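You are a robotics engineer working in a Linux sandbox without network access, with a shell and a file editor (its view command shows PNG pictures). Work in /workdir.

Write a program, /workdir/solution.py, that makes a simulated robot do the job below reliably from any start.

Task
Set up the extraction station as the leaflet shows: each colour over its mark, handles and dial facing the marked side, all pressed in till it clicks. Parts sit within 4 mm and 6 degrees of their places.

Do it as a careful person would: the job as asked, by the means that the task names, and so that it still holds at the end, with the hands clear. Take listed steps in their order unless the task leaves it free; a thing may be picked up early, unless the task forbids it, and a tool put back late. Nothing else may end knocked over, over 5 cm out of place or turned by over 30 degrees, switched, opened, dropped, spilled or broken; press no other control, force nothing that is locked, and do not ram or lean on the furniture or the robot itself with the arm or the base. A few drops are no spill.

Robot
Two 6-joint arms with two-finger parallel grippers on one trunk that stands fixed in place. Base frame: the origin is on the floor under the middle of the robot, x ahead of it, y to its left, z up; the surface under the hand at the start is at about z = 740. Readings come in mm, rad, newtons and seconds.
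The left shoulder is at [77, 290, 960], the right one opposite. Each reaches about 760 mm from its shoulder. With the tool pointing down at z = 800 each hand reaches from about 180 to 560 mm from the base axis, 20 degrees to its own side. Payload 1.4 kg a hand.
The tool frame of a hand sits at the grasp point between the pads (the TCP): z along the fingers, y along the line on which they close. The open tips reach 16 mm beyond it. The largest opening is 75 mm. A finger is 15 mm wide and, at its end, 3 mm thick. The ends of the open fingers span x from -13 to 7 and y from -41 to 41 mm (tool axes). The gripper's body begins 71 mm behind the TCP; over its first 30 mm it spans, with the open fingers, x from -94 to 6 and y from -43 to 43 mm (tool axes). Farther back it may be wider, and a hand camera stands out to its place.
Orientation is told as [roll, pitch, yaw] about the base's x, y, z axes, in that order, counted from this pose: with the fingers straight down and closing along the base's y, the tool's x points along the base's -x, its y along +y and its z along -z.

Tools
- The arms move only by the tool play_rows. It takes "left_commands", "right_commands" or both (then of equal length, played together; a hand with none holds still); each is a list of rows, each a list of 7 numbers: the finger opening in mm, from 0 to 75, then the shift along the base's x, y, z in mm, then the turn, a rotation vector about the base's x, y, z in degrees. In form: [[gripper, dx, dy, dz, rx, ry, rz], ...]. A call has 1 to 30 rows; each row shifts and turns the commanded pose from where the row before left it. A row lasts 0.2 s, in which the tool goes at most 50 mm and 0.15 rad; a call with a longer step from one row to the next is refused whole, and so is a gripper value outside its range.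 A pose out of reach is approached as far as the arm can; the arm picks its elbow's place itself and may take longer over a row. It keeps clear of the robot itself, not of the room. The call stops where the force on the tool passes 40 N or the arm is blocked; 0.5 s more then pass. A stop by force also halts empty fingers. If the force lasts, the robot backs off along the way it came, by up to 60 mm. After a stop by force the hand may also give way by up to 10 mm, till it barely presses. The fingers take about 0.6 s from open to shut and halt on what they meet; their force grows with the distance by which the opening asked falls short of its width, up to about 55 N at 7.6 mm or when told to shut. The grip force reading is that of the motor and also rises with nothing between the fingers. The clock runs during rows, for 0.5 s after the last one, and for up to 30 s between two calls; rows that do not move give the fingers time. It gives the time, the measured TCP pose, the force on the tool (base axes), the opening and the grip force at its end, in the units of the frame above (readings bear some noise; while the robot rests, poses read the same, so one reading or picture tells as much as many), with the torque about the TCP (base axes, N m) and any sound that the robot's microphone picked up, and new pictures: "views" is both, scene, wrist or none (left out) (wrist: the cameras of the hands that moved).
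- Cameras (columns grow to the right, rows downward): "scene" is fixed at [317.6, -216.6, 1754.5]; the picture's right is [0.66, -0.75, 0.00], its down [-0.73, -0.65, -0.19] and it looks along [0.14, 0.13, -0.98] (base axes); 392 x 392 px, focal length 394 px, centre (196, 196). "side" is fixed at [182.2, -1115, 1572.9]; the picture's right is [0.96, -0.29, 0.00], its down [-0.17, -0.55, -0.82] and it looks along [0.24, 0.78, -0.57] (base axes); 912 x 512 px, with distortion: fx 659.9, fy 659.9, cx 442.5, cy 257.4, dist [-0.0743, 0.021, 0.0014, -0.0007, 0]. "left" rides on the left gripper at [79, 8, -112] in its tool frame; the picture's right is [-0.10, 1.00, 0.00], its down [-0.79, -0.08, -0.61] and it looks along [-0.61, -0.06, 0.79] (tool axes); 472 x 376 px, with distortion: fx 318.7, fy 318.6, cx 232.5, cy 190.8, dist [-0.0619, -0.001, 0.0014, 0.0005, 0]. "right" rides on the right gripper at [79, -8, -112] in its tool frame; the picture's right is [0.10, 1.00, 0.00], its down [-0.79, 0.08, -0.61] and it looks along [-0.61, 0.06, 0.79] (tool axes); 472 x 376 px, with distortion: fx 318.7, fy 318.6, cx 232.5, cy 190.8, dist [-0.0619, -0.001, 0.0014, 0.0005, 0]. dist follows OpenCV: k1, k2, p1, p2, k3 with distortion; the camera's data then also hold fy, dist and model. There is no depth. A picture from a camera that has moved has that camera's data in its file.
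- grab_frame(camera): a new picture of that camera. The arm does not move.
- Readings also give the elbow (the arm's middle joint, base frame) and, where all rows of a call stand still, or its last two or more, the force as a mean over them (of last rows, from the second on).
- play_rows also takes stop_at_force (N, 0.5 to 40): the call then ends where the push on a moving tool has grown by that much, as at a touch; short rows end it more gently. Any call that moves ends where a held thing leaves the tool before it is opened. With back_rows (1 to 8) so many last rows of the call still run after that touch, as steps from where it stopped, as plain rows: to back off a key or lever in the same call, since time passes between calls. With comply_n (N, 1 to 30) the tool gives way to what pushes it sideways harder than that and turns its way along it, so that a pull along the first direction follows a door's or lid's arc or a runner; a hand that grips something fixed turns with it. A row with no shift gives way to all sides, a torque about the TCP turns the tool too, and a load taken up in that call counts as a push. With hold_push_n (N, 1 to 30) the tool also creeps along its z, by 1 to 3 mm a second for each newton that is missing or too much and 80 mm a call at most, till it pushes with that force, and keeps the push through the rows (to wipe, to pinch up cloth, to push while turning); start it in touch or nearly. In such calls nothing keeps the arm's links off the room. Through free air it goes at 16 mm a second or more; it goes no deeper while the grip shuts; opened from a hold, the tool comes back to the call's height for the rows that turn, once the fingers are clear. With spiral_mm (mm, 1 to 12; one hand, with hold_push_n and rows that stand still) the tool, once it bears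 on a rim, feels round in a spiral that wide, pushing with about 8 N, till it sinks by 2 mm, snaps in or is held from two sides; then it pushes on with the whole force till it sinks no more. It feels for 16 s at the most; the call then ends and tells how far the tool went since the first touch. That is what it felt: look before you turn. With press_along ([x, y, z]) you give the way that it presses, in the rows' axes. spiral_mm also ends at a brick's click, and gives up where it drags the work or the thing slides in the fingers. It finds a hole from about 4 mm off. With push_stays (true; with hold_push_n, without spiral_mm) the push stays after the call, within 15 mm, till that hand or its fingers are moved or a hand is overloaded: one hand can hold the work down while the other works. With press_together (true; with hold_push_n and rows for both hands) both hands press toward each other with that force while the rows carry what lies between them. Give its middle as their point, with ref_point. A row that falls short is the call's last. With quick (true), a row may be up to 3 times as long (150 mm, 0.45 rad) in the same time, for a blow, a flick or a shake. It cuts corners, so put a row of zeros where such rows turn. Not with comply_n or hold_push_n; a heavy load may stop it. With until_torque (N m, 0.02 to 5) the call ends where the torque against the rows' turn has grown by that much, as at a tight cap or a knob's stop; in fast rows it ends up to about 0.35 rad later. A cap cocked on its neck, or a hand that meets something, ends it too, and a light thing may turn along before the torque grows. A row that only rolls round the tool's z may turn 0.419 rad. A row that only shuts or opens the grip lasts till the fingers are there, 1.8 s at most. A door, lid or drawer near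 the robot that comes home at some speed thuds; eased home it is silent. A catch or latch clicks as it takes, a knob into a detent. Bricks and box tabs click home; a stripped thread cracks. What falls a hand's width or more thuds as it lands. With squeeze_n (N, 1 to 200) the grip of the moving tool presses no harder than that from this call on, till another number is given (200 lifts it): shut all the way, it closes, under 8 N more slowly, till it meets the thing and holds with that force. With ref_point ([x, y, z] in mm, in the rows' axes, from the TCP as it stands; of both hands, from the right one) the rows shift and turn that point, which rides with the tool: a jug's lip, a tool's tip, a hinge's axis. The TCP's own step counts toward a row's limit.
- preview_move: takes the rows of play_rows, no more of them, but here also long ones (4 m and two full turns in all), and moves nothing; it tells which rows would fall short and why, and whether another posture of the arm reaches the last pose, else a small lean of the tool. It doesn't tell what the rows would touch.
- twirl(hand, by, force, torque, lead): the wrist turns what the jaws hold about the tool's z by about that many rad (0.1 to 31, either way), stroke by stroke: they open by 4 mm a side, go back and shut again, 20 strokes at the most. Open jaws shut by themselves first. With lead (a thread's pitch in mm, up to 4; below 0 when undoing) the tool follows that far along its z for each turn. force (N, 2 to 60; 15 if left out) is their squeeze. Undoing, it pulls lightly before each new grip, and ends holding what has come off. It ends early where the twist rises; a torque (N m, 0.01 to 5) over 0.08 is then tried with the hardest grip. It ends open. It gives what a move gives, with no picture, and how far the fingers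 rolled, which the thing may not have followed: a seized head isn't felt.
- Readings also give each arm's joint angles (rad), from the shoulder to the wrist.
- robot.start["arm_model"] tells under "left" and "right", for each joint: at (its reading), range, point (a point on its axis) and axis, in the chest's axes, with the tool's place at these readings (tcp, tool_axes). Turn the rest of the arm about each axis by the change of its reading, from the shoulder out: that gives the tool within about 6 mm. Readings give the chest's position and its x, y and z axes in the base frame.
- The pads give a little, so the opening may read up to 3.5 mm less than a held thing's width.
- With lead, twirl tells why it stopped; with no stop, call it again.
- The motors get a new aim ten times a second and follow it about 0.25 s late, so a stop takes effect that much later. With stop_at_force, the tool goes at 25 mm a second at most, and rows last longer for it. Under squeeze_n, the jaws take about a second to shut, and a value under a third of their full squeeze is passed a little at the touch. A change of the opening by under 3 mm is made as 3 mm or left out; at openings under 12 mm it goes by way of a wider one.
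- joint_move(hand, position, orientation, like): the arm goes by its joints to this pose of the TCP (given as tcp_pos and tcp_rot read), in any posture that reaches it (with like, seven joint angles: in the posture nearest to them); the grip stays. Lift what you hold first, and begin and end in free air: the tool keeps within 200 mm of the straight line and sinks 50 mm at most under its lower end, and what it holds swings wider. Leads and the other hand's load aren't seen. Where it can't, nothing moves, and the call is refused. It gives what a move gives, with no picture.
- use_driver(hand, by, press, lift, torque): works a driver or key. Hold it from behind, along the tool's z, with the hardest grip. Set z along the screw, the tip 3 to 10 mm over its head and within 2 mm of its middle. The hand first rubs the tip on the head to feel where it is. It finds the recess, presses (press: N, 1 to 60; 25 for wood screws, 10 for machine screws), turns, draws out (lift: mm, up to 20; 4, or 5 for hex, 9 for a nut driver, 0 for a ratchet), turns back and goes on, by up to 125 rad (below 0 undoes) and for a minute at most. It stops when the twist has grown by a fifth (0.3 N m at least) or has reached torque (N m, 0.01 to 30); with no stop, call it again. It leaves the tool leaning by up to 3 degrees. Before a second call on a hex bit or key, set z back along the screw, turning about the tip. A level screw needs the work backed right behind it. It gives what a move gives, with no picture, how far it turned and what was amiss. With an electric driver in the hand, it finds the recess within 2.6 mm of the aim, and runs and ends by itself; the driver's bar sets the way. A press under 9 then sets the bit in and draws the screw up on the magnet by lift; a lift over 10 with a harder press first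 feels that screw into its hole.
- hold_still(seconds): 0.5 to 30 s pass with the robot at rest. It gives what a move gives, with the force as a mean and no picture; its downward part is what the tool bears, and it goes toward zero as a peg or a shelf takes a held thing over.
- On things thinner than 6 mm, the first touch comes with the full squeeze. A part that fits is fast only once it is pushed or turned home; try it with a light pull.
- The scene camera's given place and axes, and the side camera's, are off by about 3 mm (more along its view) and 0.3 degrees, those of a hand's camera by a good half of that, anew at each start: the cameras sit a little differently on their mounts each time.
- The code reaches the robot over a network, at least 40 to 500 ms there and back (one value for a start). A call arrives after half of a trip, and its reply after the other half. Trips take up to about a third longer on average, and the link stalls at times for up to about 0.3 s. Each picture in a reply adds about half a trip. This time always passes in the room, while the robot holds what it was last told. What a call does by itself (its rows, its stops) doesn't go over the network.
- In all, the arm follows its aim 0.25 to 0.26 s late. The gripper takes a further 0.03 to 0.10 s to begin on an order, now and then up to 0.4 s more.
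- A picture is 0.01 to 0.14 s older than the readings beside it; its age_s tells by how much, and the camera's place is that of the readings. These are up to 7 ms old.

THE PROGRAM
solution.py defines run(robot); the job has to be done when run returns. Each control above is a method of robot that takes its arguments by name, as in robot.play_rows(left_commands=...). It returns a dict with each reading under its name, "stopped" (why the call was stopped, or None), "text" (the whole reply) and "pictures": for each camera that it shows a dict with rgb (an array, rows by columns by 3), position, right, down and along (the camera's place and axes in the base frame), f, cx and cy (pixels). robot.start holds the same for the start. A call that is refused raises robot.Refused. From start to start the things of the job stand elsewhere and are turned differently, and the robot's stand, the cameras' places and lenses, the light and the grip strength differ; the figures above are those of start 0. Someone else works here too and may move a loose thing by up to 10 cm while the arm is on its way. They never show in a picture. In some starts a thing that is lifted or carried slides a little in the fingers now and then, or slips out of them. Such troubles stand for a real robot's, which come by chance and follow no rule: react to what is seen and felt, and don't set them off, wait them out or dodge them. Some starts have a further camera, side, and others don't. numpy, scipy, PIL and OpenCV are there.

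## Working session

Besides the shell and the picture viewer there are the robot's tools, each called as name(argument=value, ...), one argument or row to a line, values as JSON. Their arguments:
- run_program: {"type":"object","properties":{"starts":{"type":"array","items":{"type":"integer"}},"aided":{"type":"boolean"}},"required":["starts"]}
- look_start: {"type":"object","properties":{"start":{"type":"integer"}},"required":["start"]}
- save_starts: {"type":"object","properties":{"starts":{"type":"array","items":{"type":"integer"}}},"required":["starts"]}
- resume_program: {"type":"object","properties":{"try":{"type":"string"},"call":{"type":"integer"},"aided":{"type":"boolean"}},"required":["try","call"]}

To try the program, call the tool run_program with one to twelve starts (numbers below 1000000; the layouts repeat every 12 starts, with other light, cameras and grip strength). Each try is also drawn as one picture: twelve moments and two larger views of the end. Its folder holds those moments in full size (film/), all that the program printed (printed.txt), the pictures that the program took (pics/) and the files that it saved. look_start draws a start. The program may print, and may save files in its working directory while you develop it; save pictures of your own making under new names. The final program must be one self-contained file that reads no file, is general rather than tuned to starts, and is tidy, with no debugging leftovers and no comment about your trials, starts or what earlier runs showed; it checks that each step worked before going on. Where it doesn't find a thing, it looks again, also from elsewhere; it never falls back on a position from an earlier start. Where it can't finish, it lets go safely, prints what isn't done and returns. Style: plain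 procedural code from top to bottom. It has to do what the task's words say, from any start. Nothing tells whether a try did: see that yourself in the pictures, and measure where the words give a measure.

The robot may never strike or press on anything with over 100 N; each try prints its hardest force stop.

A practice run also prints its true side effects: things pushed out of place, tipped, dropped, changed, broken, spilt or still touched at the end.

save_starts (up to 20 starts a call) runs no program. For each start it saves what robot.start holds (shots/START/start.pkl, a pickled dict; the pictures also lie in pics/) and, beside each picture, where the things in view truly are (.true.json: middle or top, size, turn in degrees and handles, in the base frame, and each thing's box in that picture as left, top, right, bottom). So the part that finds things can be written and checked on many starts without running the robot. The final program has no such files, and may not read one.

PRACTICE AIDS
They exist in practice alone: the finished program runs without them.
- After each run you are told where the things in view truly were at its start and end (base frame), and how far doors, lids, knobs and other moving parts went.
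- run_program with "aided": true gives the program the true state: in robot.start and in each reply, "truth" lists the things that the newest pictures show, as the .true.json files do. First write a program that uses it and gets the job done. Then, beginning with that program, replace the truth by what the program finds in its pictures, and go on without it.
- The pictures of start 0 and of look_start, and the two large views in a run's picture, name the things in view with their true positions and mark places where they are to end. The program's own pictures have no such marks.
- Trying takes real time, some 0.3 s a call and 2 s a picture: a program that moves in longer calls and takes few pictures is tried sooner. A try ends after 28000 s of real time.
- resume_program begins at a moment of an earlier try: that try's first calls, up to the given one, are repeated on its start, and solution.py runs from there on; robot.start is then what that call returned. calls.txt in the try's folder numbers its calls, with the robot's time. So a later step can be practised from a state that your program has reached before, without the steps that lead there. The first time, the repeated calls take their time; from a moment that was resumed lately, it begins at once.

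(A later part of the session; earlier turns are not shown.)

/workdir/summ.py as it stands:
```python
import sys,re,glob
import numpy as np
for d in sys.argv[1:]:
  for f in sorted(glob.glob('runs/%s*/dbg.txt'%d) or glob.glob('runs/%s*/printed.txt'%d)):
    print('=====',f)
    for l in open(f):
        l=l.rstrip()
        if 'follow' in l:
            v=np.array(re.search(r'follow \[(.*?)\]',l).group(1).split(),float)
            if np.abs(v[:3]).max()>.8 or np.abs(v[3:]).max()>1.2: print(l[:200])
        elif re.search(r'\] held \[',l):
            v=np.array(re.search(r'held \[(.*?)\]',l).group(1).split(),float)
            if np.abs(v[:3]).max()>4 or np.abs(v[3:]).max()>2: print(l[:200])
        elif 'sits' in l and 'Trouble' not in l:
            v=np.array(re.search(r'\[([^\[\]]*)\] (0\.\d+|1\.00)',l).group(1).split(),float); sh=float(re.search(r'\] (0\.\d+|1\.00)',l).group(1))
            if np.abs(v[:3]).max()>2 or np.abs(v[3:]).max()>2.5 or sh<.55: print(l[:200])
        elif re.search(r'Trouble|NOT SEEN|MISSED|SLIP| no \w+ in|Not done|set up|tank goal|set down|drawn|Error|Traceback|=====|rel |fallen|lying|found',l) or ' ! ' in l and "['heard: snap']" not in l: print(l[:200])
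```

run_program(
  starts=[48,49,50,51,52,53,54,55,56,57,58,28],
  aided=true,
)

```text
start 48: the program ran to its end; ended at 680 s after 342 calls; force stops 0; side effects: none; picture: runs/030_start48/film.png
truly, at the start (base frame, mm): vacuum tank middle [514.0, -146.0, 786.0], turned -114.0 degrees; collecting rack middle [426.0, -401.0, 780.0], turned -84.0 degrees; tank top middle [576.0, -376.0, 758.0], turned -93.0 degrees; red fraction tube middle [546.0, 90.0, 789.0], turned -96.0 degrees; yellow fraction tube middle [541.0, 46.0, 789.0], turned -96.0 degrees; blue fraction tube middle [551.0, 133.0, 789.0], turned -96.0 degrees; vacuum gauge middle [589.0, 85.0, 788.0], turned -96.0 degrees; red stopcock middle [449.0, 56.0, 775.0], turned -96.0 degrees; red sorbent cartridge middle [497.0, 51.0, 777.0], turned -96.0 degrees; yellow stopcock middle [459.0, 144.0, 775.0], turned -96.0 degrees; yellow sorbent cartridge middle [502.0, 95.0, 777.0], turned -96.0 degrees; blue stopcock middle [454.0, 100.0, 775.0], turned -96.0 degrees; blue sorbent cartridge middle [507.0, 138.0, 777.0], turned -96.0 degrees; stator middle [430.0, 297.0, 751.0], turned -90.0 degrees; stator ring middle [488.0, 635.0, 753.0], turned -90.0 degrees; cartridge stand middle [524.0, 92.0, 753.0], turned -96.0 degrees
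truly, at the end (base frame, mm): vacuum tank middle [391.0, -92.0, 786.0], turned -154.0 degrees; collecting rack middle [398.0, -90.0, 786.0], turned -154.0 degrees; tank top middle [400.0, -89.0, 838.0], turned -154.0 degrees; red fraction tube middle [441.0, -69.0, 787.0], turned -153.0 degrees; yellow fraction tube middle [398.0, -90.0, 787.0], turned -154.0 degrees; blue fraction tube middle [355.0, -112.0, 787.0], turned -157.0 degrees; vacuum gauge middle [297.0, -139.0, 814.0], turned -155.0 degrees; red stopcock middle [441.0, -64.0, 867.0], turned -154.0 degrees; red sorbent cartridge middle [443.0, -68.0, 909.0], turned -155.0 degrees; yellow stopcock middle [398.0, -85.0, 867.0], turned -153.0 degrees; yellow sorbent cartridge middle [400.0, -89.0, 909.0], turned -154.0 degrees; blue stopcock middle [355.0, -106.0, 867.0], turned -153.0 degrees; blue sorbent cartridge middle [357.0, -110.0, 909.0], turned -154.0 degrees; knurled ring nut middle [440.0, 219.0, 765.0], turned -90.0 degrees; trap column middle [508.0, 270.0, 747.0], turned -90.0 degrees; cartridge stand middle [523.0, 94.0, 753.0], turned -97.0 degrees
Trouble with the rack: what the right hand held slipped out.
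Trouble with the rack: what the right hand held slipped out.
The station is set up.

start 49: the program ran to its end; ended at 540 s after 328 calls; force stops 0; side effects: none; picture: runs/030_start49/film.png
truly, at the start (base frame, mm): vacuum tank middle [544.0, -114.0, 786.0], turned -80.0 degrees; collecting rack middle [384.0, -359.0, 780.0], turned -78.0 degrees; tank top middle [678.0, -353.0, 758.0], turned -80.0 degrees; red fraction tube middle [486.0, 99.0, 789.0], turned -92.0 degrees; yellow fraction tube middle [484.0, 55.0, 789.0], turned -92.0 degrees; blue fraction tube middle [487.0, 143.0, 789.0], turned -92.0 degrees; vacuum gauge middle [529.0, 97.0, 788.0], turned -92.0 degrees; red stopcock middle [391.0, 58.0, 775.0], turned -92.0 degrees; red sorbent cartridge middle [440.0, 56.0, 777.0], turned -92.0 degrees; yellow stopcock middle [395.0, 146.0, 775.0], turned -92.0 degrees; yellow sorbent cartridge middle [442.0, 100.0, 777.0], turned -92.0 degrees; blue stopcock middle [393.0, 102.0, 775.0], turned -92.0 degrees; blue sorbent cartridge middle [443.0, 144.0, 777.0], turned -92.0 degrees; knurled ring nut middle [440.0, 219.0, 765.0], turned -90.0 degrees; cartridge stand middle [464.0, 99.0, 753.0], turned -92.0 degrees; stator middle [430.0, 297.0, 751.0], turned -90.0 degrees
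truly, at the end (base frame, mm): vacuum tank middle [388.0, -108.0, 786.0], turned -160.0 degrees; collecting rack middle [395.0, -106.0, 786.0], turned -160.0 degrees; tank top middle [397.0, -106.0, 838.0], turned -160.0 degrees; red fraction tube middle [440.0, -89.0, 787.0], turned -160.0 degrees; yellow fraction tube middle [394.0, -105.0, 787.0], turned -160.0 degrees; blue fraction tube middle [350.0, -122.0, 787.0], turned -160.0 degrees; vacuum gauge middle [290.0, -144.0, 814.0], turned -159.0 degrees; red stopcock middle [441.0, -85.0, 867.0], turned -158.0 degrees; red sorbent cartridge middle [442.0, -89.0, 909.0], turned -161.0 degrees; yellow stopcock middle [396.0, -102.0, 867.0], turned -158.0 degrees; yellow sorbent cartridge middle [397.0, -106.0, 909.0], turned -161.0 degrees; blue stopcock middle [351.0, -118.0, 867.0], turned -159.0 degrees; blue sorbent cartridge middle [352.0, -122.0, 909.0], turned -159.0 degrees; knurled ring nut middle [440.0, 219.0, 765.0], turned -90.0 degrees; stator middle [430.0, 297.0, 751.0], turned -90.0 degrees; cartridge stand middle [464.0, 102.0, 753.0], turned -93.0 degrees
The station is set up.

start 50: the program ran to its end; ended at 537 s after 311 calls; force stops 0; side effects: none; picture: runs/030_start50/film.png
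truly, at the start (base frame, mm): vacuum tank middle [593.0, -121.0, 786.0], turned -111.0 degrees; collecting rack middle [462.0, -369.0, 780.0], turned -65.0 degrees; tank top middle [674.0, -367.0, 758.0], turned -90.0 degrees; red fraction tube middle [495.0, 103.0, 789.0], turned -84.0 degrees; yellow fraction tube middle [500.0, 59.0, 789.0], turned -84.0 degrees; blue fraction tube middle [491.0, 147.0, 789.0], turned -84.0 degrees; vacuum gauge middle [539.0, 107.0, 788.0], turned -84.0 degrees; red stopcock middle [408.0, 50.0, 775.0], turned -84.0 degrees; red sorbent cartridge middle [456.0, 55.0, 777.0], turned -84.0 degrees; yellow stopcock middle [399.0, 137.0, 775.0], turned -84.0 degrees; yellow sorbent cartridge middle [451.0, 98.0, 777.0], turned -84.0 degrees; blue stopcock middle [403.0, 93.0, 775.0], turned -84.0 degrees; blue sorbent cartridge middle [447.0, 142.0, 777.0], turned -84.0 degrees; cartridge stand middle [473.0, 101.0, 753.0], turned -84.0 degrees; knurled ring nut middle [490.0, 219.0, 765.0], turned -90.0 degrees; stator middle [480.0, 297.0, 751.0], turned -90.0 degrees
truly, at the end (base frame, mm): vacuum tank middle [389.0, -100.0, 786.0], turned -160.0 degrees; collecting rack middle [395.0, -98.0, 786.0], turned -160.0 degrees; tank top middle [398.0, -97.0, 838.0], turned -160.0 degrees; red fraction tube middle [440.0, -82.0, 787.0], turned -161.0 degrees; yellow fraction tube middle [395.0, -98.0, 787.0], turned -163.0 degrees; blue fraction tube middle [350.0, -114.0, 787.0], turned -160.0 degrees; vacuum gauge middle [290.0, -135.0, 814.0], turned -160.0 degrees; red stopcock middle [441.0, -77.0, 867.0], turned -160.0 degrees; red sorbent cartridge middle [443.0, -81.0, 909.0], turned -159.0 degrees; yellow stopcock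 middle [396.0, -93.0, 867.0], turned -161.0 degrees; yellow sorbent cartridge middle [398.0, -97.0, 909.0], turned -159.0 degrees; blue stopcock middle [351.0, -109.0, 867.0], turned -160.0 degrees; blue sorbent cartridge middle [353.0, -114.0, 909.0], turned -160.0 degrees; knurled ring nut middle [490.0, 219.0, 765.0], turned -90.0 degrees; cartridge stand middle [473.0, 103.0, 753.0], turned -85.0 degrees; stator middle [480.0, 297.0, 751.0], turned -90.0 degrees
The station is set up.

start 51: the program ran to its end; ended at 490 s after 311 calls; force stops 0; side effects: none; picture: runs/030_start51/film.png
truly, at the start (base frame, mm): vacuum tank middle [528.0, -139.0, 786.0], turned -70.0 degrees; collecting rack middle [438.0, -379.0, 780.0], turned -95.0 degrees; tank top middle [628.0, -372.0, 758.0], turned -76.0 degrees; red fraction tube middle [515.0, 99.0, 789.0], turned -85.0 degrees; yellow fraction tube middle [519.0, 55.0, 789.0], turned -85.0 degrees; blue fraction tube middle [511.0, 143.0, 789.0], turned -85.0 degrees; vacuum gauge middle [559.0, 103.0, 788.0], turned -85.0 degrees; red stopcock middle [427.0, 47.0, 775.0], turned -85.0 degrees; red sorbent cartridge middle [475.0, 51.0, 777.0], turned -85.0 degrees; yellow stopcock middle [419.0, 135.0, 775.0], turned -85.0 degrees; yellow sorbent cartridge middle [471.0, 95.0, 777.0], turned -85.0 degrees; blue stopcock middle [423.0, 91.0, 775.0], turned -85.0 degrees; blue sorbent cartridge middle [467.0, 139.0, 777.0], turned -85.0 degrees; knurled ring nut middle [440.0, 219.0, 765.0], turned -90.0 degrees; cartridge stand middle [493.0, 97.0, 753.0], turned -85.0 degrees; stator middle [430.0, 297.0, 751.0], turned -90.0 degrees
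truly, at the end (base frame, mm): vacuum tank middle [386.0, -89.0, 786.0], turned -157.0 degrees; collecting rack middle [392.0, -85.0, 786.0], turned -157.0 degrees; tank top middle [395.0, -86.0, 838.0], turned -157.0 degrees; red fraction tube middle [436.0, -66.0, 787.0], turned -157.0 degrees; yellow fraction tube middle [391.0, -84.0, 787.0], turned -157.0 degrees; blue fraction tube middle [347.0, -103.0, 787.0], turned -157.0 degrees; vacuum gauge middle [290.0, -130.0, 814.0], turned -157.0 degrees; red stopcock middle [437.0, -63.0, 867.0], turned -156.0 degrees; red sorbent cartridge middle [439.0, -67.0, 909.0], turned -156.0 degrees; yellow stopcock middle [393.0, -82.0, 867.0], turned -157.0 degrees; yellow sorbent cartridge middle [395.0, -86.0, 909.0], turned -156.0 degrees; blue stopcock middle [349.0, -100.0, 867.0], turned -157.0 degrees; blue sorbent cartridge middle [351.0, -105.0, 909.0], turned -156.0 degrees; knurled ring nut middle [440.0, 219.0, 765.0], turned -90.0 degrees; stator middle [430.0, 297.0, 751.0], turned -90.0 degrees; cartridge stand middle [493.0, 100.0, 753.0], turned -85.0 degrees
The station is set up.

start 52: the program ran to its end; ended at 552 s after 332 calls; force stops 0; side effects: none; picture: runs/030_start52/film.png
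truly, at the start (base frame, mm): vacuum tank middle [538.0, -139.0, 786.0], turned -92.0 degrees; collecting rack middle [374.0, -381.0, 780.0], turned -122.0 degrees; tank top middle [583.0, -374.0, 758.0], turned -78.0 degrees; red fraction tube middle [560.0, 89.0, 789.0], turned -82.0 degrees; yellow fraction tube middle [566.0, 45.0, 789.0], turned -82.0 degrees; blue fraction tube middle [554.0, 132.0, 789.0], turned -82.0 degrees; vacuum gauge middle [603.0, 95.0, 788.0], turned -82.0 degrees; red stopcock middle [474.0, 33.0, 775.0], turned -82.0 degrees; red sorbent cartridge middle [522.0, 39.0, 777.0], turned -82.0 degrees; yellow stopcock middle [462.0, 120.0, 775.0], turned -82.0 degrees; yellow sorbent cartridge middle [516.0, 83.0, 777.0], turned -82.0 degrees; blue stopcock middle [468.0, 77.0, 775.0], turned -82.0 degrees; blue sorbent cartridge middle [510.0, 127.0, 777.0], turned -82.0 degrees; knurled ring nut middle [440.0, 219.0, 765.0], turned -90.0 degrees; stator middle [430.0, 297.0, 751.0], turned -90.0 degrees; cartridge stand middle [538.0, 86.0, 753.0], turned -82.0 degrees
truly, at the end (base frame, mm): vacuum tank middle [393.0, -122.0, 786.0], turned -161.0 degrees; collecting rack middle [400.0, -121.0, 786.0], turned -161.0 degrees; tank top middle [402.0, -120.0, 838.0], turned -161.0 degrees; red fraction tube middle [445.0, -106.0, 787.0], turned -162.0 degrees; yellow fraction tube middle [400.0, -121.0, 787.0], turned -162.0 degrees; blue fraction tube middle [354.0, -137.0, 787.0], turned -161.0 degrees; vacuum gauge middle [294.0, -156.0, 814.0], turned -161.0 degrees; red stopcock middle [446.0, -100.0, 867.0], turned -161.0 degrees; red sorbent cartridge middle [447.0, -104.0, 909.0], turned -161.0 degrees; yellow stopcock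 middle [401.0, -116.0, 867.0], turned -160.0 degrees; yellow sorbent cartridge middle [402.0, -120.0, 909.0], turned -159.0 degrees; blue stopcock middle [355.0, -131.0, 867.0], turned -161.0 degrees; blue sorbent cartridge middle [357.0, -135.0, 909.0], turned -161.0 degrees; knurled ring nut middle [440.0, 219.0, 765.0], turned -90.0 degrees; trap column middle [508.0, 270.0, 747.0], turned -90.0 degrees; cartridge stand middle [537.0, 91.0, 753.0], turned -84.0 degrees
The station is set up.

start 53: the program ran to its end; ended at 501 s after 312 calls; force stops 0; side effects: none; picture: runs/030_start53/film.png
truly, at the start (base frame, mm): vacuum tank middle [571.0, -95.0, 786.0], turned -110.0 degrees; collecting rack middle [385.0, -264.0, 780.0], turned -64.0 degrees; tank top middle [606.0, -342.0, 758.0], turned -86.0 degrees; red fraction tube middle [478.0, 137.0, 789.0], turned -88.0 degrees; yellow fraction tube middle [480.0, 93.0, 789.0], turned -88.0 degrees; blue fraction tube middle [477.0, 181.0, 789.0], turned -88.0 degrees; vacuum gauge middle [522.0, 138.0, 788.0], turned -88.0 degrees; red stopcock middle [387.0, 91.0, 775.0], turned -88.0 degrees; red sorbent cartridge middle [436.0, 92.0, 777.0], turned -88.0 degrees; yellow stopcock middle [385.0, 179.0, 775.0], turned -88.0 degrees; yellow sorbent cartridge middle [434.0, 136.0, 777.0], turned -88.0 degrees; blue stopcock middle [386.0, 135.0, 775.0], turned -88.0 degrees; blue sorbent cartridge middle [433.0, 180.0, 777.0], turned -88.0 degrees; knurled ring nut middle [440.0, 269.0, 765.0], turned -90.0 degrees; cartridge stand middle [456.0, 137.0, 753.0], turned -88.0 degrees; stator middle [430.0, 347.0, 751.0], turned -90.0 degrees
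truly, at the end (base frame, mm): vacuum tank middle [392.0, -85.0, 786.0], turned -161.0 degrees; collecting rack middle [400.0, -84.0, 786.0], turned -161.0 degrees; tank top middle [401.0, -83.0, 838.0], turned -161.0 degrees; red fraction tube middle [446.0, -69.0, 787.0], turned -161.0 degrees; yellow fraction tube middle [400.0, -84.0, 787.0], turned -162.0 degrees; blue fraction tube middle [354.0, -99.0, 787.0], turned -161.0 degrees; vacuum gauge middle [293.0, -118.0, 814.0], turned -162.0 degrees; red stopcock middle [445.0, -63.0, 867.0], turned -160.0 degrees; red sorbent cartridge middle [447.0, -67.0, 909.0], turned -161.0 degrees; yellow stopcock middle [400.0, -78.0, 867.0], turned -161.0 degrees; yellow sorbent cartridge middle [401.0, -83.0, 909.0], turned -160.0 degrees; blue stopcock middle [354.0, -94.0, 867.0], turned -162.0 degrees; blue sorbent cartridge middle [356.0, -98.0, 909.0], turned -163.0 degrees; knurled ring nut middle [440.0, 269.0, 765.0], turned -90.0 degrees; cartridge stand middle [456.0, 138.0, 753.0], turned -89.0 degrees; stator middle [430.0, 347.0, 751.0], turned -90.0 degrees
The station is set up.

start 54: the program ran to its end; ended at 498 s after 314 calls; force stops 0; side effects: none; picture: runs/030_start54/film.png
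truly, at the start (base frame, mm): vacuum tank middle [583.0, -127.0, 786.0], turned -89.0 degrees; collecting rack middle [456.0, -295.0, 780.0], turned -112.0 degrees; tank top middle [715.0, -328.0, 758.0], turned -100.0 degrees; red fraction tube middle [521.0, 85.0, 789.0], turned -98.0 degrees; yellow fraction tube middle [515.0, 41.0, 789.0], turned -98.0 degrees; blue fraction tube middle [527.0, 128.0, 789.0], turned -98.0 degrees; vacuum gauge middle [564.0, 79.0, 788.0], turned -98.0 degrees; red stopcock middle [423.0, 54.0, 775.0], turned -98.0 degrees; red sorbent cartridge middle [471.0, 47.0, 777.0], turned -98.0 degrees; yellow stopcock middle [435.0, 141.0, 775.0], turned -98.0 degrees; yellow sorbent cartridge middle [477.0, 91.0, 777.0], turned -98.0 degrees; blue stopcock middle [429.0, 97.0, 775.0], turned -98.0 degrees; blue sorbent cartridge middle [483.0, 134.0, 777.0], turned -98.0 degrees; cartridge stand middle [499.0, 88.0, 753.0], turned -98.0 degrees; knurled ring nut middle [540.0, 219.0, 765.0], turned -90.0 degrees; stator middle [530.0, 297.0, 751.0], turned -90.0 degrees
truly, at the end (base frame, mm): vacuum tank middle [393.0, -100.0, 786.0], turned -157.0 degrees; collecting rack middle [400.0, -98.0, 786.0], turned -157.0 degrees; tank top middle [402.0, -97.0, 838.0], turned -157.0 degrees; red fraction tube middle [445.0, -80.0, 787.0], turned -156.0 degrees; yellow fraction tube middle [400.0, -98.0, 787.0], turned -156.0 degrees; blue fraction tube middle [357.0, -117.0, 787.0], turned -158.0 degrees; vacuum gauge middle [296.0, -141.0, 814.0], turned -157.0 degrees; red stopcock middle [444.0, -75.0, 867.0], turned -156.0 degrees; red sorbent cartridge middle [446.0, -79.0, 909.0], turned -157.0 degrees; yellow stopcock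 middle [400.0, -93.0, 867.0], turned -157.0 degrees; yellow sorbent cartridge middle [402.0, -97.0, 909.0], turned -156.0 degrees; blue stopcock middle [356.0, -112.0, 867.0], turned -157.0 degrees; blue sorbent cartridge middle [358.0, -116.0, 909.0], turned -157.0 degrees; cartridge stand middle [499.0, 90.0, 753.0], turned -99.0 degrees; knurled ring nut middle [540.0, 219.0, 765.0], turned -90.0 degrees; stator middle [530.0, 297.0, 751.0], turned -90.0 degrees
The station is set up.

start 55: the program ran to its end; ended at 553 s after 337 calls; force stops 0; side effects: none; picture: runs/030_start55/film.png
truly, at the start (base frame, mm): vacuum tank middle [509.0, -116.0, 786.0], turned -91.0 degrees; collecting rack middle [410.0, -381.0, 780.0], turned -79.0 degrees; tank top middle [568.0, -390.0, 758.0], turned -91.0 degrees; red fraction tube middle [563.0, 100.0, 789.0], turned -92.0 degrees; yellow fraction tube middle [561.0, 56.0, 789.0], turned -92.0 degrees; blue fraction tube middle [564.0, 144.0, 789.0], turned -92.0 degrees; vacuum gauge middle [607.0, 98.0, 788.0], turned -92.0 degrees; red stopcock middle [469.0, 59.0, 775.0], turned -92.0 degrees; red sorbent cartridge middle [517.0, 57.0, 777.0], turned -92.0 degrees; yellow stopcock middle [472.0, 147.0, 775.0], turned -92.0 degrees; yellow sorbent cartridge middle [519.0, 101.0, 777.0], turned -92.0 degrees; blue stopcock middle [470.0, 103.0, 775.0], turned -92.0 degrees; blue sorbent cartridge middle [521.0, 145.0, 777.0], turned -92.0 degrees; knurled ring nut middle [440.0, 219.0, 765.0], turned -90.0 degrees; stator middle [430.0, 297.0, 751.0], turned -90.0 degrees; trap column middle [508.0, 270.0, 747.0], turned -90.0 degrees
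truly, at the end (base frame, mm): vacuum tank middle [392.0, -108.0, 786.0], turned -157.0 degrees; collecting rack middle [398.0, -105.0, 786.0], turned -158.0 degrees; tank top middle [401.0, -105.0, 838.0], turned -157.0 degrees; red fraction tube middle [443.0, -87.0, 787.0], turned -157.0 degrees; yellow fraction tube middle [398.0, -105.0, 787.0], turned -157.0 degrees; blue fraction tube middle [353.0, -123.0, 787.0], turned -158.0 degrees; vacuum gauge middle [295.0, -148.0, 814.0], turned -157.0 degrees; red stopcock middle [443.0, -82.0, 867.0], turned -156.0 degrees; red sorbent cartridge middle [445.0, -86.0, 909.0], turned -157.0 degrees; yellow stopcock middle [399.0, -101.0, 867.0], turned -159.0 degrees; yellow sorbent cartridge middle [401.0, -105.0, 909.0], turned -157.0 degrees; blue stopcock middle [355.0, -119.0, 867.0], turned -156.0 degrees; blue sorbent cartridge middle [356.0, -123.0, 909.0], turned -159.0 degrees; knurled ring nut middle [440.0, 219.0, 765.0], turned -90.0 degrees; stator middle [430.0, 297.0, 751.0], turned -90.0 degrees; trap column middle [508.0, 270.0, 747.0], turned -90.0 degrees
Trouble with the rack: the fingers missed the tank.
The station is set up.

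start 56: the program ran to its end; ended at 601 s after 304 calls; force stops 0; side effects: none; picture: runs/030_start56/film.png
truly, at the start (base frame, mm): vacuum tank middle [575.0, -135.0, 786.0], turned -66.0 degrees; collecting rack middle [429.0, -352.0, 780.0], turned -89.0 degrees; tank top middle [648.0, -390.0, 758.0], turned -78.0 degrees; red fraction tube middle [504.0, 84.0, 789.0], turned -104.0 degrees; yellow fraction tube middle [493.0, 42.0, 789.0], turned -104.0 degrees; blue fraction tube middle [515.0, 127.0, 789.0], turned -104.0 degrees; vacuum gauge middle [547.0, 73.0, 788.0], turned -104.0 degrees; red stopcock middle [404.0, 65.0, 775.0], turned -104.0 degrees; red sorbent cartridge middle [451.0, 53.0, 777.0], turned -104.0 degrees; yellow stopcock middle [426.0, 150.0, 775.0], turned -104.0 degrees; yellow sorbent cartridge middle [462.0, 95.0, 777.0], turned -104.0 degrees; blue stopcock middle [415.0, 107.0, 775.0], turned -104.0 degrees; blue sorbent cartridge middle [473.0, 138.0, 777.0], turned -104.0 degrees; cartridge stand middle [483.0, 90.0, 753.0], turned -104.0 degrees; knurled ring nut middle [490.0, 219.0, 765.0], turned -90.0 degrees; stator middle [480.0, 297.0, 751.0], turned -90.0 degrees
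truly, at the end (base frame, mm): vacuum tank middle [390.0, -102.0, 786.0], turned -160.0 degrees; collecting rack middle [397.0, -99.0, 786.0], turned -159.0 degrees; tank top middle [399.0, -99.0, 838.0], turned -160.0 degrees; red fraction tube middle [442.0, -82.0, 787.0], turned -159.0 degrees; yellow fraction tube middle [397.0, -99.0, 787.0], turned -158.0 degrees; blue fraction tube middle [351.0, -116.0, 787.0], turned -160.0 degrees; vacuum gauge middle [291.0, -138.0, 814.0], turned -160.0 degrees; red stopcock middle [442.0, -78.0, 867.0], turned -160.0 degrees; red sorbent cartridge middle [444.0, -83.0, 909.0], turned -159.0 degrees; yellow stopcock middle [397.0, -95.0, 867.0], turned -159.0 degrees; yellow sorbent cartridge middle [399.0, -99.0, 909.0], turned -159.0 degrees; blue stopcock middle [352.0, -112.0, 867.0], turned -159.0 degrees; blue sorbent cartridge middle [354.0, -116.0, 909.0], turned -161.0 degrees; knurled ring nut middle [490.0, 219.0, 765.0], turned -90.0 degrees; cartridge stand middle [483.0, 93.0, 753.0], turned -106.0 degrees; stator middle [480.0, 297.0, 751.0], turned -90.0 degrees
The station is set up.

start 57: the program ran to its end; ended at 536 s after 319 calls; force stops 0; side effects: none; picture: runs/030_start57/film.png
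truly, at the start (base frame, mm): vacuum tank middle [612.0, -122.0, 786.0], turned -124.0 degrees; collecting rack middle [432.0, -243.0, 780.0], turned -85.0 degrees; tank top middle [631.0, -380.0, 758.0], turned -102.0 degrees; red fraction tube middle [538.0, 98.0, 789.0], turned -84.0 degrees; yellow fraction tube middle [543.0, 54.0, 789.0], turned -84.0 degrees; blue fraction tube middle [534.0, 142.0, 789.0], turned -84.0 degrees; vacuum gauge middle [582.0, 103.0, 788.0], turned -84.0 degrees; red stopcock middle [451.0, 44.0, 775.0], turned -84.0 degrees; red sorbent cartridge middle [499.0, 50.0, 777.0], turned -84.0 degrees; yellow stopcock middle [442.0, 132.0, 775.0], turned -84.0 degrees; yellow sorbent cartridge middle [494.0, 93.0, 777.0], turned -84.0 degrees; blue stopcock middle [446.0, 88.0, 775.0], turned -84.0 degrees; blue sorbent cartridge middle [490.0, 137.0, 777.0], turned -84.0 degrees; knurled ring nut middle [490.0, 219.0, 765.0], turned -90.0 degrees; cartridge stand middle [516.0, 96.0, 753.0], turned -84.0 degrees; stator middle [480.0, 297.0, 751.0], turned -90.0 degrees
truly, at the end (base frame, mm): vacuum tank middle [394.0, -97.0, 786.0], turned -152.0 degrees; collecting rack middle [400.0, -95.0, 786.0], turned -152.0 degrees; tank top middle [402.0, -94.0, 838.0], turned -152.0 degrees; red fraction tube middle [443.0, -73.0, 787.0], turned -152.0 degrees; yellow fraction tube middle [401.0, -96.0, 787.0], turned -151.0 degrees; blue fraction tube middle [358.0, -118.0, 787.0], turned -151.0 degrees; vacuum gauge middle [301.0, -146.0, 814.0], turned -152.0 degrees; red stopcock middle [443.0, -67.0, 867.0], turned -152.0 degrees; red sorbent cartridge middle [445.0, -71.0, 909.0], turned -151.0 degrees; yellow stopcock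 middle [400.0, -90.0, 867.0], turned -152.0 degrees; yellow sorbent cartridge middle [402.0, -94.0, 909.0], turned -155.0 degrees; blue stopcock middle [358.0, -112.0, 867.0], turned -151.0 degrees; blue sorbent cartridge middle [360.0, -116.0, 909.0], turned -153.0 degrees; knurled ring nut middle [490.0, 219.0, 765.0], turned -90.0 degrees; stator middle [480.0, 297.0, 751.0], turned -90.0 degrees; cartridge stand middle [516.0, 96.0, 753.0], turned -84.0 degrees
The station is set up.

start 58: the program ran to its end; ended at 626 s after 372 calls; force stops 0; side effects: none; picture: runs/030_start58/film.png
truly, at the start (base frame, mm): vacuum tank middle [548.0, -126.0, 786.0], turned -75.0 degrees; collecting rack middle [417.0, -358.0, 780.0], turned -57.0 degrees; tank top middle [612.0, -374.0, 758.0], turned -91.0 degrees; red fraction tube middle [541.0, 93.0, 789.0], turned -87.0 degrees; yellow fraction tube middle [543.0, 49.0, 789.0], turned -87.0 degrees; blue fraction tube middle [539.0, 136.0, 789.0], turned -87.0 degrees; vacuum gauge middle [585.0, 94.0, 788.0], turned -87.0 degrees; red stopcock middle [451.0, 45.0, 775.0], turned -87.0 degrees; red sorbent cartridge middle [499.0, 47.0, 777.0], turned -87.0 degrees; yellow stopcock middle [447.0, 132.0, 775.0], turned -87.0 degrees; yellow sorbent cartridge middle [497.0, 91.0, 777.0], turned -87.0 degrees; blue stopcock middle [449.0, 88.0, 775.0], turned -87.0 degrees; blue sorbent cartridge middle [495.0, 135.0, 777.0], turned -87.0 degrees; knurled ring nut middle [490.0, 219.0, 765.0], turned -90.0 degrees; cartridge stand middle [519.0, 92.0, 753.0], turned -87.0 degrees; stator middle [480.0, 297.0, 751.0], turned -90.0 degrees
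truly, at the end (base frame, mm): vacuum tank middle [386.0, -89.0, 786.0], turned -159.0 degrees; collecting rack middle [394.0, -87.0, 786.0], turned -159.0 degrees; tank top middle [396.0, -87.0, 838.0], turned -159.0 degrees; red fraction tube middle [439.0, -70.0, 787.0], turned -158.0 degrees; yellow fraction tube middle [394.0, -87.0, 787.0], turned -158.0 degrees; blue fraction tube middle [349.0, -105.0, 787.0], turned -159.0 degrees; vacuum gauge middle [289.0, -127.0, 814.0], turned -158.0 degrees; red stopcock middle [439.0, -65.0, 867.0], turned -159.0 degrees; red sorbent cartridge middle [440.0, -69.0, 909.0], turned -159.0 degrees; yellow stopcock middle [394.0, -82.0, 867.0], turned -159.0 degrees; yellow sorbent cartridge middle [396.0, -87.0, 909.0], turned -158.0 degrees; blue stopcock middle [349.0, -100.0, 867.0], turned -158.0 degrees; blue sorbent cartridge middle [351.0, -104.0, 909.0], turned -162.0 degrees; knurled ring nut middle [490.0, 219.0, 765.0], turned -90.0 degrees; stator middle [480.0, 297.0, 751.0], turned -90.0 degrees; cartridge stand middle [519.0, 94.0, 753.0], turned -88.0 degrees
The station is set up.

start 28: the program ran to its end; ended at 653 s after 361 calls; force stops 0; side effects: none; picture: runs/030_start28/film.png
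truly, at the start (base frame, mm): vacuum tank middle [538.0, -139.0, 786.0], turned -92.0 degrees; collecting rack middle [374.0, -381.0, 780.0], turned -122.0 degrees; tank top middle [583.0, -374.0, 758.0], turned -78.0 degrees; red fraction tube middle [560.0, 89.0, 789.0], turned -82.0 degrees; yellow fraction tube middle [566.0, 45.0, 789.0], turned -82.0 degrees; blue fraction tube middle [554.0, 132.0, 789.0], turned -82.0 degrees; vacuum gauge middle [603.0, 95.0, 788.0], turned -82.0 degrees; red stopcock middle [474.0, 33.0, 775.0], turned -82.0 degrees; red sorbent cartridge middle [522.0, 39.0, 777.0], turned -82.0 degrees; yellow stopcock middle [462.0, 120.0, 775.0], turned -82.0 degrees; yellow sorbent cartridge middle [516.0, 83.0, 777.0], turned -82.0 degrees; blue stopcock middle [468.0, 77.0, 775.0], turned -82.0 degrees; blue sorbent cartridge middle [510.0, 127.0, 777.0], turned -82.0 degrees; stator middle [430.0, 297.0, 751.0], turned -90.0 degrees; stator ring middle [488.0, 635.0, 753.0], turned -90.0 degrees; knurled ring nut middle [440.0, 219.0, 765.0], turned -90.0 degrees
truly, at the end (base frame, mm): vacuum tank middle [390.0, -123.0, 786.0], turned -162.0 degrees; collecting rack middle [397.0, -120.0, 786.0], turned -162.0 degrees; tank top middle [400.0, -121.0, 838.0], turned -162.0 degrees; red fraction tube middle [442.0, -105.0, 787.0], turned -162.0 degrees; yellow fraction tube middle [397.0, -120.0, 787.0], turned -162.0 degrees; blue fraction tube middle [351.0, -135.0, 787.0], turned -162.0 degrees; vacuum gauge middle [291.0, -155.0, 814.0], turned -160.0 degrees; red stopcock middle [444.0, -101.0, 867.0], turned -163.0 degrees; red sorbent cartridge middle [445.0, -106.0, 909.0], turned -161.0 degrees; yellow stopcock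 middle [398.0, -116.0, 867.0], turned -163.0 degrees; yellow sorbent cartridge middle [400.0, -120.0, 909.0], turned -161.0 degrees; blue stopcock middle [353.0, -131.0, 867.0], turned -161.0 degrees; blue sorbent cartridge middle [354.0, -135.0, 909.0], turned -163.0 degrees; knurled ring nut middle [440.0, 219.0, 765.0], turned -90.0 degrees; trap column middle [508.0, 270.0, 747.0], turned -90.0 degrees; cartridge stand middle [537.0, 88.0, 753.0], turned -83.0 degrees
The station is set up.
```

```bash
cd /workdir; cp -r src src_v6; cat > brief.sh <<'EOF'
python3 summ.py $1 | grep -v "=====.*calls\|rel \|no rack in\|no top in\|set up\|drawn\|set down\|follow" | cut -c1-170 | awk '/MISSED/{k=$(NF-1)" "$NF; if(k==p){n++;next} if(p)print "   MISSED",p,n; p=k;n=1;next} {if(p)print "   MISSED",p,n; p=""; print} END{if(p)print "   MISSED",p,n}'
EOF
bash brief.sh 030; python3 an26.py | grep "^030" | grep "CAUGHT\|OUT"; grep -c clipped runs/030*/dbg.txt
```

```text
===== runs/030_start28/dbg.txt
[10 23s] tank goal [ 405. -105.] -158.00 lift 30.00
   MISSED MISSED gauge 6
[254 633s]   no tank in #98
===== runs/030_start48/dbg.txt
[10 27s] tank goal [405. -90.] -158.00 lift 30.00
[12 32s]    ! stopped in row 7 (right hand): the held thing left the tool; the commanded pose is now the measured one ['stopped in row 7 (right hand): the held thing left
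[13 33s] SLIP at [ 466.7 -184.3  867.9] [([513.0, -153.0, 786.0], -112.0, 0)]
Trouble with the rack: what the right hand held slipped out.
[22 54s] tank goal [405. -90.] -158.00 lift 30.00
[36 88s]    ! stopped in row 6 (right hand): the held thing left the tool; the commanded pose is now the measured one ['stopped in row 6 (right hand): the held thing left
[37 90s] SLIP at [ 428.6 -406.5  882.9] [([435.0, -405.0, 780.0], -82.0, 0)]
Trouble with the rack: what the right hand held slipped out.
   MISSED yellow cartridge 1
   MISSED MISSED gauge 1
===== runs/030_start49/dbg.txt
[10 20s] tank goal [405. -90.] -158.00 lift 30.00
   MISSED red cartridge 1
===== runs/030_start50/dbg.txt
[9 19s] tank goal [405. -90.] -158.00 lift 30.00
===== runs/030_start51/dbg.txt
[10 19s] tank goal [405. -90.] -158.00 lift 30.00
   MISSED blue cartridge 1
===== runs/030_start52/dbg.txt
[11 24s] tank goal [ 405. -105.] -158.00 lift 30.00
   MISSED MISSED gauge 1
===== runs/030_start53/dbg.txt
[9 18s] tank goal [405. -75.] -158.00 lift 30.00
===== runs/030_start54/dbg.txt
[10 20s] tank goal [405. -90.] -158.00 lift 105.00
===== runs/030_start55/dbg.txt
Trouble with the rack: the fingers missed the tank.
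[17 31s]   no tank in #7
[22 42s] tank goal [405. -90.] -158.00 lift 105.00
   MISSED yellow stopcock 1
===== runs/030_start56/dbg.txt
[10 26s] tank goal [405. -90.] -158.00 lift 105.00
===== runs/030_start57/dbg.txt
[11 23s] tank goal [405. -90.] -158.00 lift 105.00
===== runs/030_start58/dbg.txt
[10 21s] tank goal [405. -90.] -158.00 lift 30.00
   MISSED MISSED gauge 12
runs/030_start28/dbg.txt:0
runs/030_start48/dbg.txt:0
runs/030_start49/dbg.txt:0
runs/030_start50/dbg.txt:0
runs/030_start51/dbg.txt:0
runs/030_start52/dbg.txt:0
runs/030_start53/dbg.txt:0
runs/030_start54/dbg.txt:0
runs/030_start55/dbg.txt:0
runs/030_start56/dbg.txt:0
runs/030_start57/dbg.txt:0
runs/030_start58/dbg.txt:1
```

```bash
cd /workdir; cut -c1-200 runs/030_start55/dbg.txt | sed -n 8,32p; echo; cut -c1-200 runs/030_start48/dbg.txt | sed -n 8,62p
```

```text
[4 6s]   no top in #4
[5 9s]   see #5 top [ 568.9 -395.6  747.2] rpy [  0.5  -1.  -91.6] 0.92 279
[7 14s]   see #6 tank [500.2 -93.6 745.2] rpy [ -1.2   1.3 -91.5] 0.78 148
[7 14s] approach tank pitch 10.00 off [-6.6  5.5  0.2  1.3  1.5  0.4]
[8 17s] settle right [-0.1  0.1  0.4  0.2  0.  -0. ] bias [-0.1  0.1  0.3  0.2  0.  -0. ]
[9 18s]   at grasp [ 1.2 -2.   0.9]
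[10 19s] grip tank 0.00 [([435.0, -97.0, 786.0], -89.0, 0)]
Trouble with the rack: the fingers missed the tank.
[17 31s]   no tank in #7
[18 34s]   see #8 tank [439.1 -84.2 744.1] rpy [  0.1   0.1 -89.2] 0.68 148
[18 34s] approach tank pitch 10.00 off [ 60.9  85.  -90.4  -0.1   1.2   0.8]
[19 37s]   see #9 tank [433.2 -77.2 744.3] rpy [ -0.5   0.4 -89.3] 0.78 146
[19 37s] approach tank pitch 10.00 off [-3.8  6.2  1.3  0.1  0.8  0.1]
[20 40s] settle right [ 1.1 -0.1  1.2 -0.1 -0.3  0.2] bias [ 0.7  0.   1.1  0.1 -0.2  0.1]
[21 41s]   at grasp [ 0.7 -0.2  0.6]
[22 42s] grip tank 5.80 [([435.0, -97.0, 786.0], -89.0, 0)]
[22 42s] tank goal [405. -90.] -158.00 lift 105.00
[29 58s] set down tank [([391.0, -108.0, 786.0], -157.0, 0)]
[31 62s]   see #10 tank [ 397.8 -107.5  746.1] rpy [   0.    -1.  -155.9] 0.88 193
[31 62s]   no rack in #10
[32 65s]   see #11 rack [ 412.  -389.4  739.1] rpy [  0.9  -2.8 -80.2] 0.94 273
[32 65s] approach rack pitch 0.00 off [-0.7 -4.7 -2.8 -2.8 -1.1  0. ]
[33 68s] settle right [-0.3 -0.7  0.1 -0.6 -0.2 -0.1] bias [ 0.5 -0.4  1.2 -0.3 -0.3  0. ]
[34 70s]   at grasp [ 0.3 -1.  -0.3]
[35 71s] grip rack 58.90 [([410.0, -380.0, 780.0], -79.0, 0)]

[4 11s]   no top in #4
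[5 14s]   see #5 top [ 574.5 -389.1  740.2] rpy [  0.4  -0.6 -96.8] 0.93 282
[7 20s]   see #6 tank [ 524.6 -141.   739.9] rpy [   0.     0.4 -118.1] 0.90 165
[7 20s] approach tank pitch 10.00 off [-4.  10.   2.7  0.4 -0.4  0.2]
[8 24s] settle right [ 2.3 -0.9  2.8  0.2 -0.4  0. ] bias [ 1.6 -0.6  2.   0.1 -0.3  0. ]
[9 26s]   at grasp [-0.8  2.  -0.9]
[10 27s] grip tank 6.00 [([513.0, -146.0, 786.0], -114.0, 0)]
[10 27s] tank goal [405. -90.] -158.00 lift 30.00
[12 32s]    ! stopped in row 7 (right hand): the held thing left the tool; the commanded pose is now the measured one ['stopped in row 7 (right hand): the held thing left the tool; the commanded pose 
[13 33s] SLIP at [ 466.7 -184.3  867.9] [([513.0, -153.0, 786.0], -112.0, 0)]
Trouble with the rack: what the right hand held slipped out.
[18 44s]   see #7 tank [ 519.8 -147.7  739.8] rpy [   0.    -0.  -115.8] 0.82 168
[18 44s] approach tank pitch 10.00 off [  5.1 -49.6  -2.2  -0.1   0.3  12.3]
[19 47s]   see #8 tank [ 523.2 -150.2  739.2] rpy [  -0.2   -0.  -116. ] 0.90 175
[19 47s] approach tank pitch 10.00 off [ 2.6 -0.6 -0.3 -0.1  0.4 -0.4]
[20 51s] settle right [-0.6 -0.  -1.8 -0.1  0.1  0.2] bias [ 1.2 -0.6  0.7  0.  -0.2  0.2]
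[21 53s]   at grasp [ 0.5  0.1 -0.6]
[22 54s] grip tank 6.00 [([513.0, -153.0, 786.0], -112.0, 0)]
[22 54s] tank goal [405. -90.] -158.00 lift 30.00
[29 69s] set down tank [([391.0, -92.0, 786.0], -154.0, 0)]
[31 75s]   see #9 tank [399.4 -91.  737.9] rpy [  -0.1   -0.5 -152.1] 0.85 187
[31 75s]   no rack in #9
[32 79s]   see #10 rack [ 426.1 -409.3  736.8] rpy [ -0.1  -1.8 -87.7] 0.94 272
[32 79s] approach rack pitch 0.00 off [ 8.1  3.8  2.2 -1.9  0.1  0.2]
[33 82s] settle right [ 0.7 -0.5  0.3 -0.1 -0.3 -0.3] bias [ 1.7 -1.   0.9 -0.  -0.4 -0.1]
[34 84s]   at grasp [-1.1 -0.2 -0. ]
[35 86s] grip rack 58.80 [([427.0, -404.0, 780.0], -84.0, 0)]
[36 88s]    ! stopped in row 6 (right hand): the held thing left the tool; the commanded pose is now the measured one ['stopped in row 6 (right hand): the held thing left the tool; the commanded pose 
[37 90s] SLIP at [ 428.6 -406.5  882.9] [([435.0, -405.0, 780.0], -82.0, 0)]
Trouble with the rack: what the right hand held slipped out.
[41 96s]   see #11 tank [402.1 -89.5 737.2] rpy [  -0.1   -0.  -152.4] 0.86 189
[41 96s]   no rack in #11
[42 100s]   see #12 rack [ 434.9 -407.5  737. ] rpy [  0.1   0.1 -86.1] 0.96 275
[42 100s] approach rack pitch 0.00 off [ 3.6  1.6 -2.9  0.3  0.2  1.8]
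[43 103s] settle right [-1.2 -0.5 -0.4 -0.2  0.4  0.1] bias [ 0.9 -1.4  0.6 -0.2 -0.1 -0. ]
[44 105s]   at grasp [-0.6 -0.  -0.5]
[45 107s] grip rack 59.00 [([435.0, -407.0, 780.0], -82.0, 0)]
[47 113s]   see #13 rack [403.2 -89.2 866.2] rpy [  -0.4    0.6 -152.2] 1.00 228
[47 113s] held [ 0.6 -0.2  0.2 -0.3  0.5 -0.4]
[48 117s] settle right [-1.1 -0.6 -2.3 -0.   0.2  0.2] bias [ 0.1 -1.8 -1.  -0.2  0.1  0.1]
[49 120s] settle right [-1.4  0.7 -0.   0.1  0.4  0. ] bias [-0.8 -1.3 -1.  -0.1  0.4  0.1]
[49 120s]   see #14 tank [402.9 -89.5 737.7] rpy [   0.    -0.  -152.2] 0.86 189
[49 120s]   see #14 rack [408.7 -96.6 846.4] rpy [   1.6   -0.5 -147.8] 0.56 166
[49 120s] rel [ -1.8   9.1 108.7] [ 1.6 -0.5  4.4] [([403.0, -94.0, 890.0], -149.0, 2)] [([391.0, -92.0, 786.0], -154.0, 0)]
[49 120s]   see #15 rack [405.9 -93.1 847.4] rpy [   1.6   -0.5 -152.3] 1.00 228
[49 120s] held [-0. -0.  0.  0. -0. -0.]
[50 126s] settle right [-0.8 -0.3 -1.4 -0.3 -0.1  0.1] bias [-1.4 -1.5 -2.  -0.4  0.3  0.2]
[50 126s]   see #16 tank [402.9 -89.  737.7] rpy [   0.     0.1 -152.1] 0.86 187
[50 126s]   see #16 rack [405.6 -89.  839. ] rpy [   0.3    0.2 -152. ] 0.64 184
[50 126s] rel [ -2.5   1.3 101.2] [0.3 0.1 0.1] [([401.0, -88.0, 882.0], -153.0, 1)] [([391.0, -92.0, 786.0], -154.0, 0)]
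[51 132s] entry [-0.4 -0.1 -0.9  0.   0.2  0.1] [([399.0, -89.0, 856.0], -153.0, 0)]
[53 136s] down [-0.8 -0.7 -2.1 -0.5  0.3  0.1]
[53 136s]   see #17 tank [403.3 -90.2 737.4] rpy [   0.9    0.1 -152. ] 0.72 159
[53 136s]   see #17 rack [402.9 -89.5 743. ] rpy [   1.8   -0.2 -151.6] 0.69 202
[53 136s] rel [ 0.1 -0.7  5.6] [ 0.9 -0.3  0.4] [([398.0, -88.0, 786.0], -153.0, 0)] [([391.0, -92.0, 786.0], -154.0, 0)]
```

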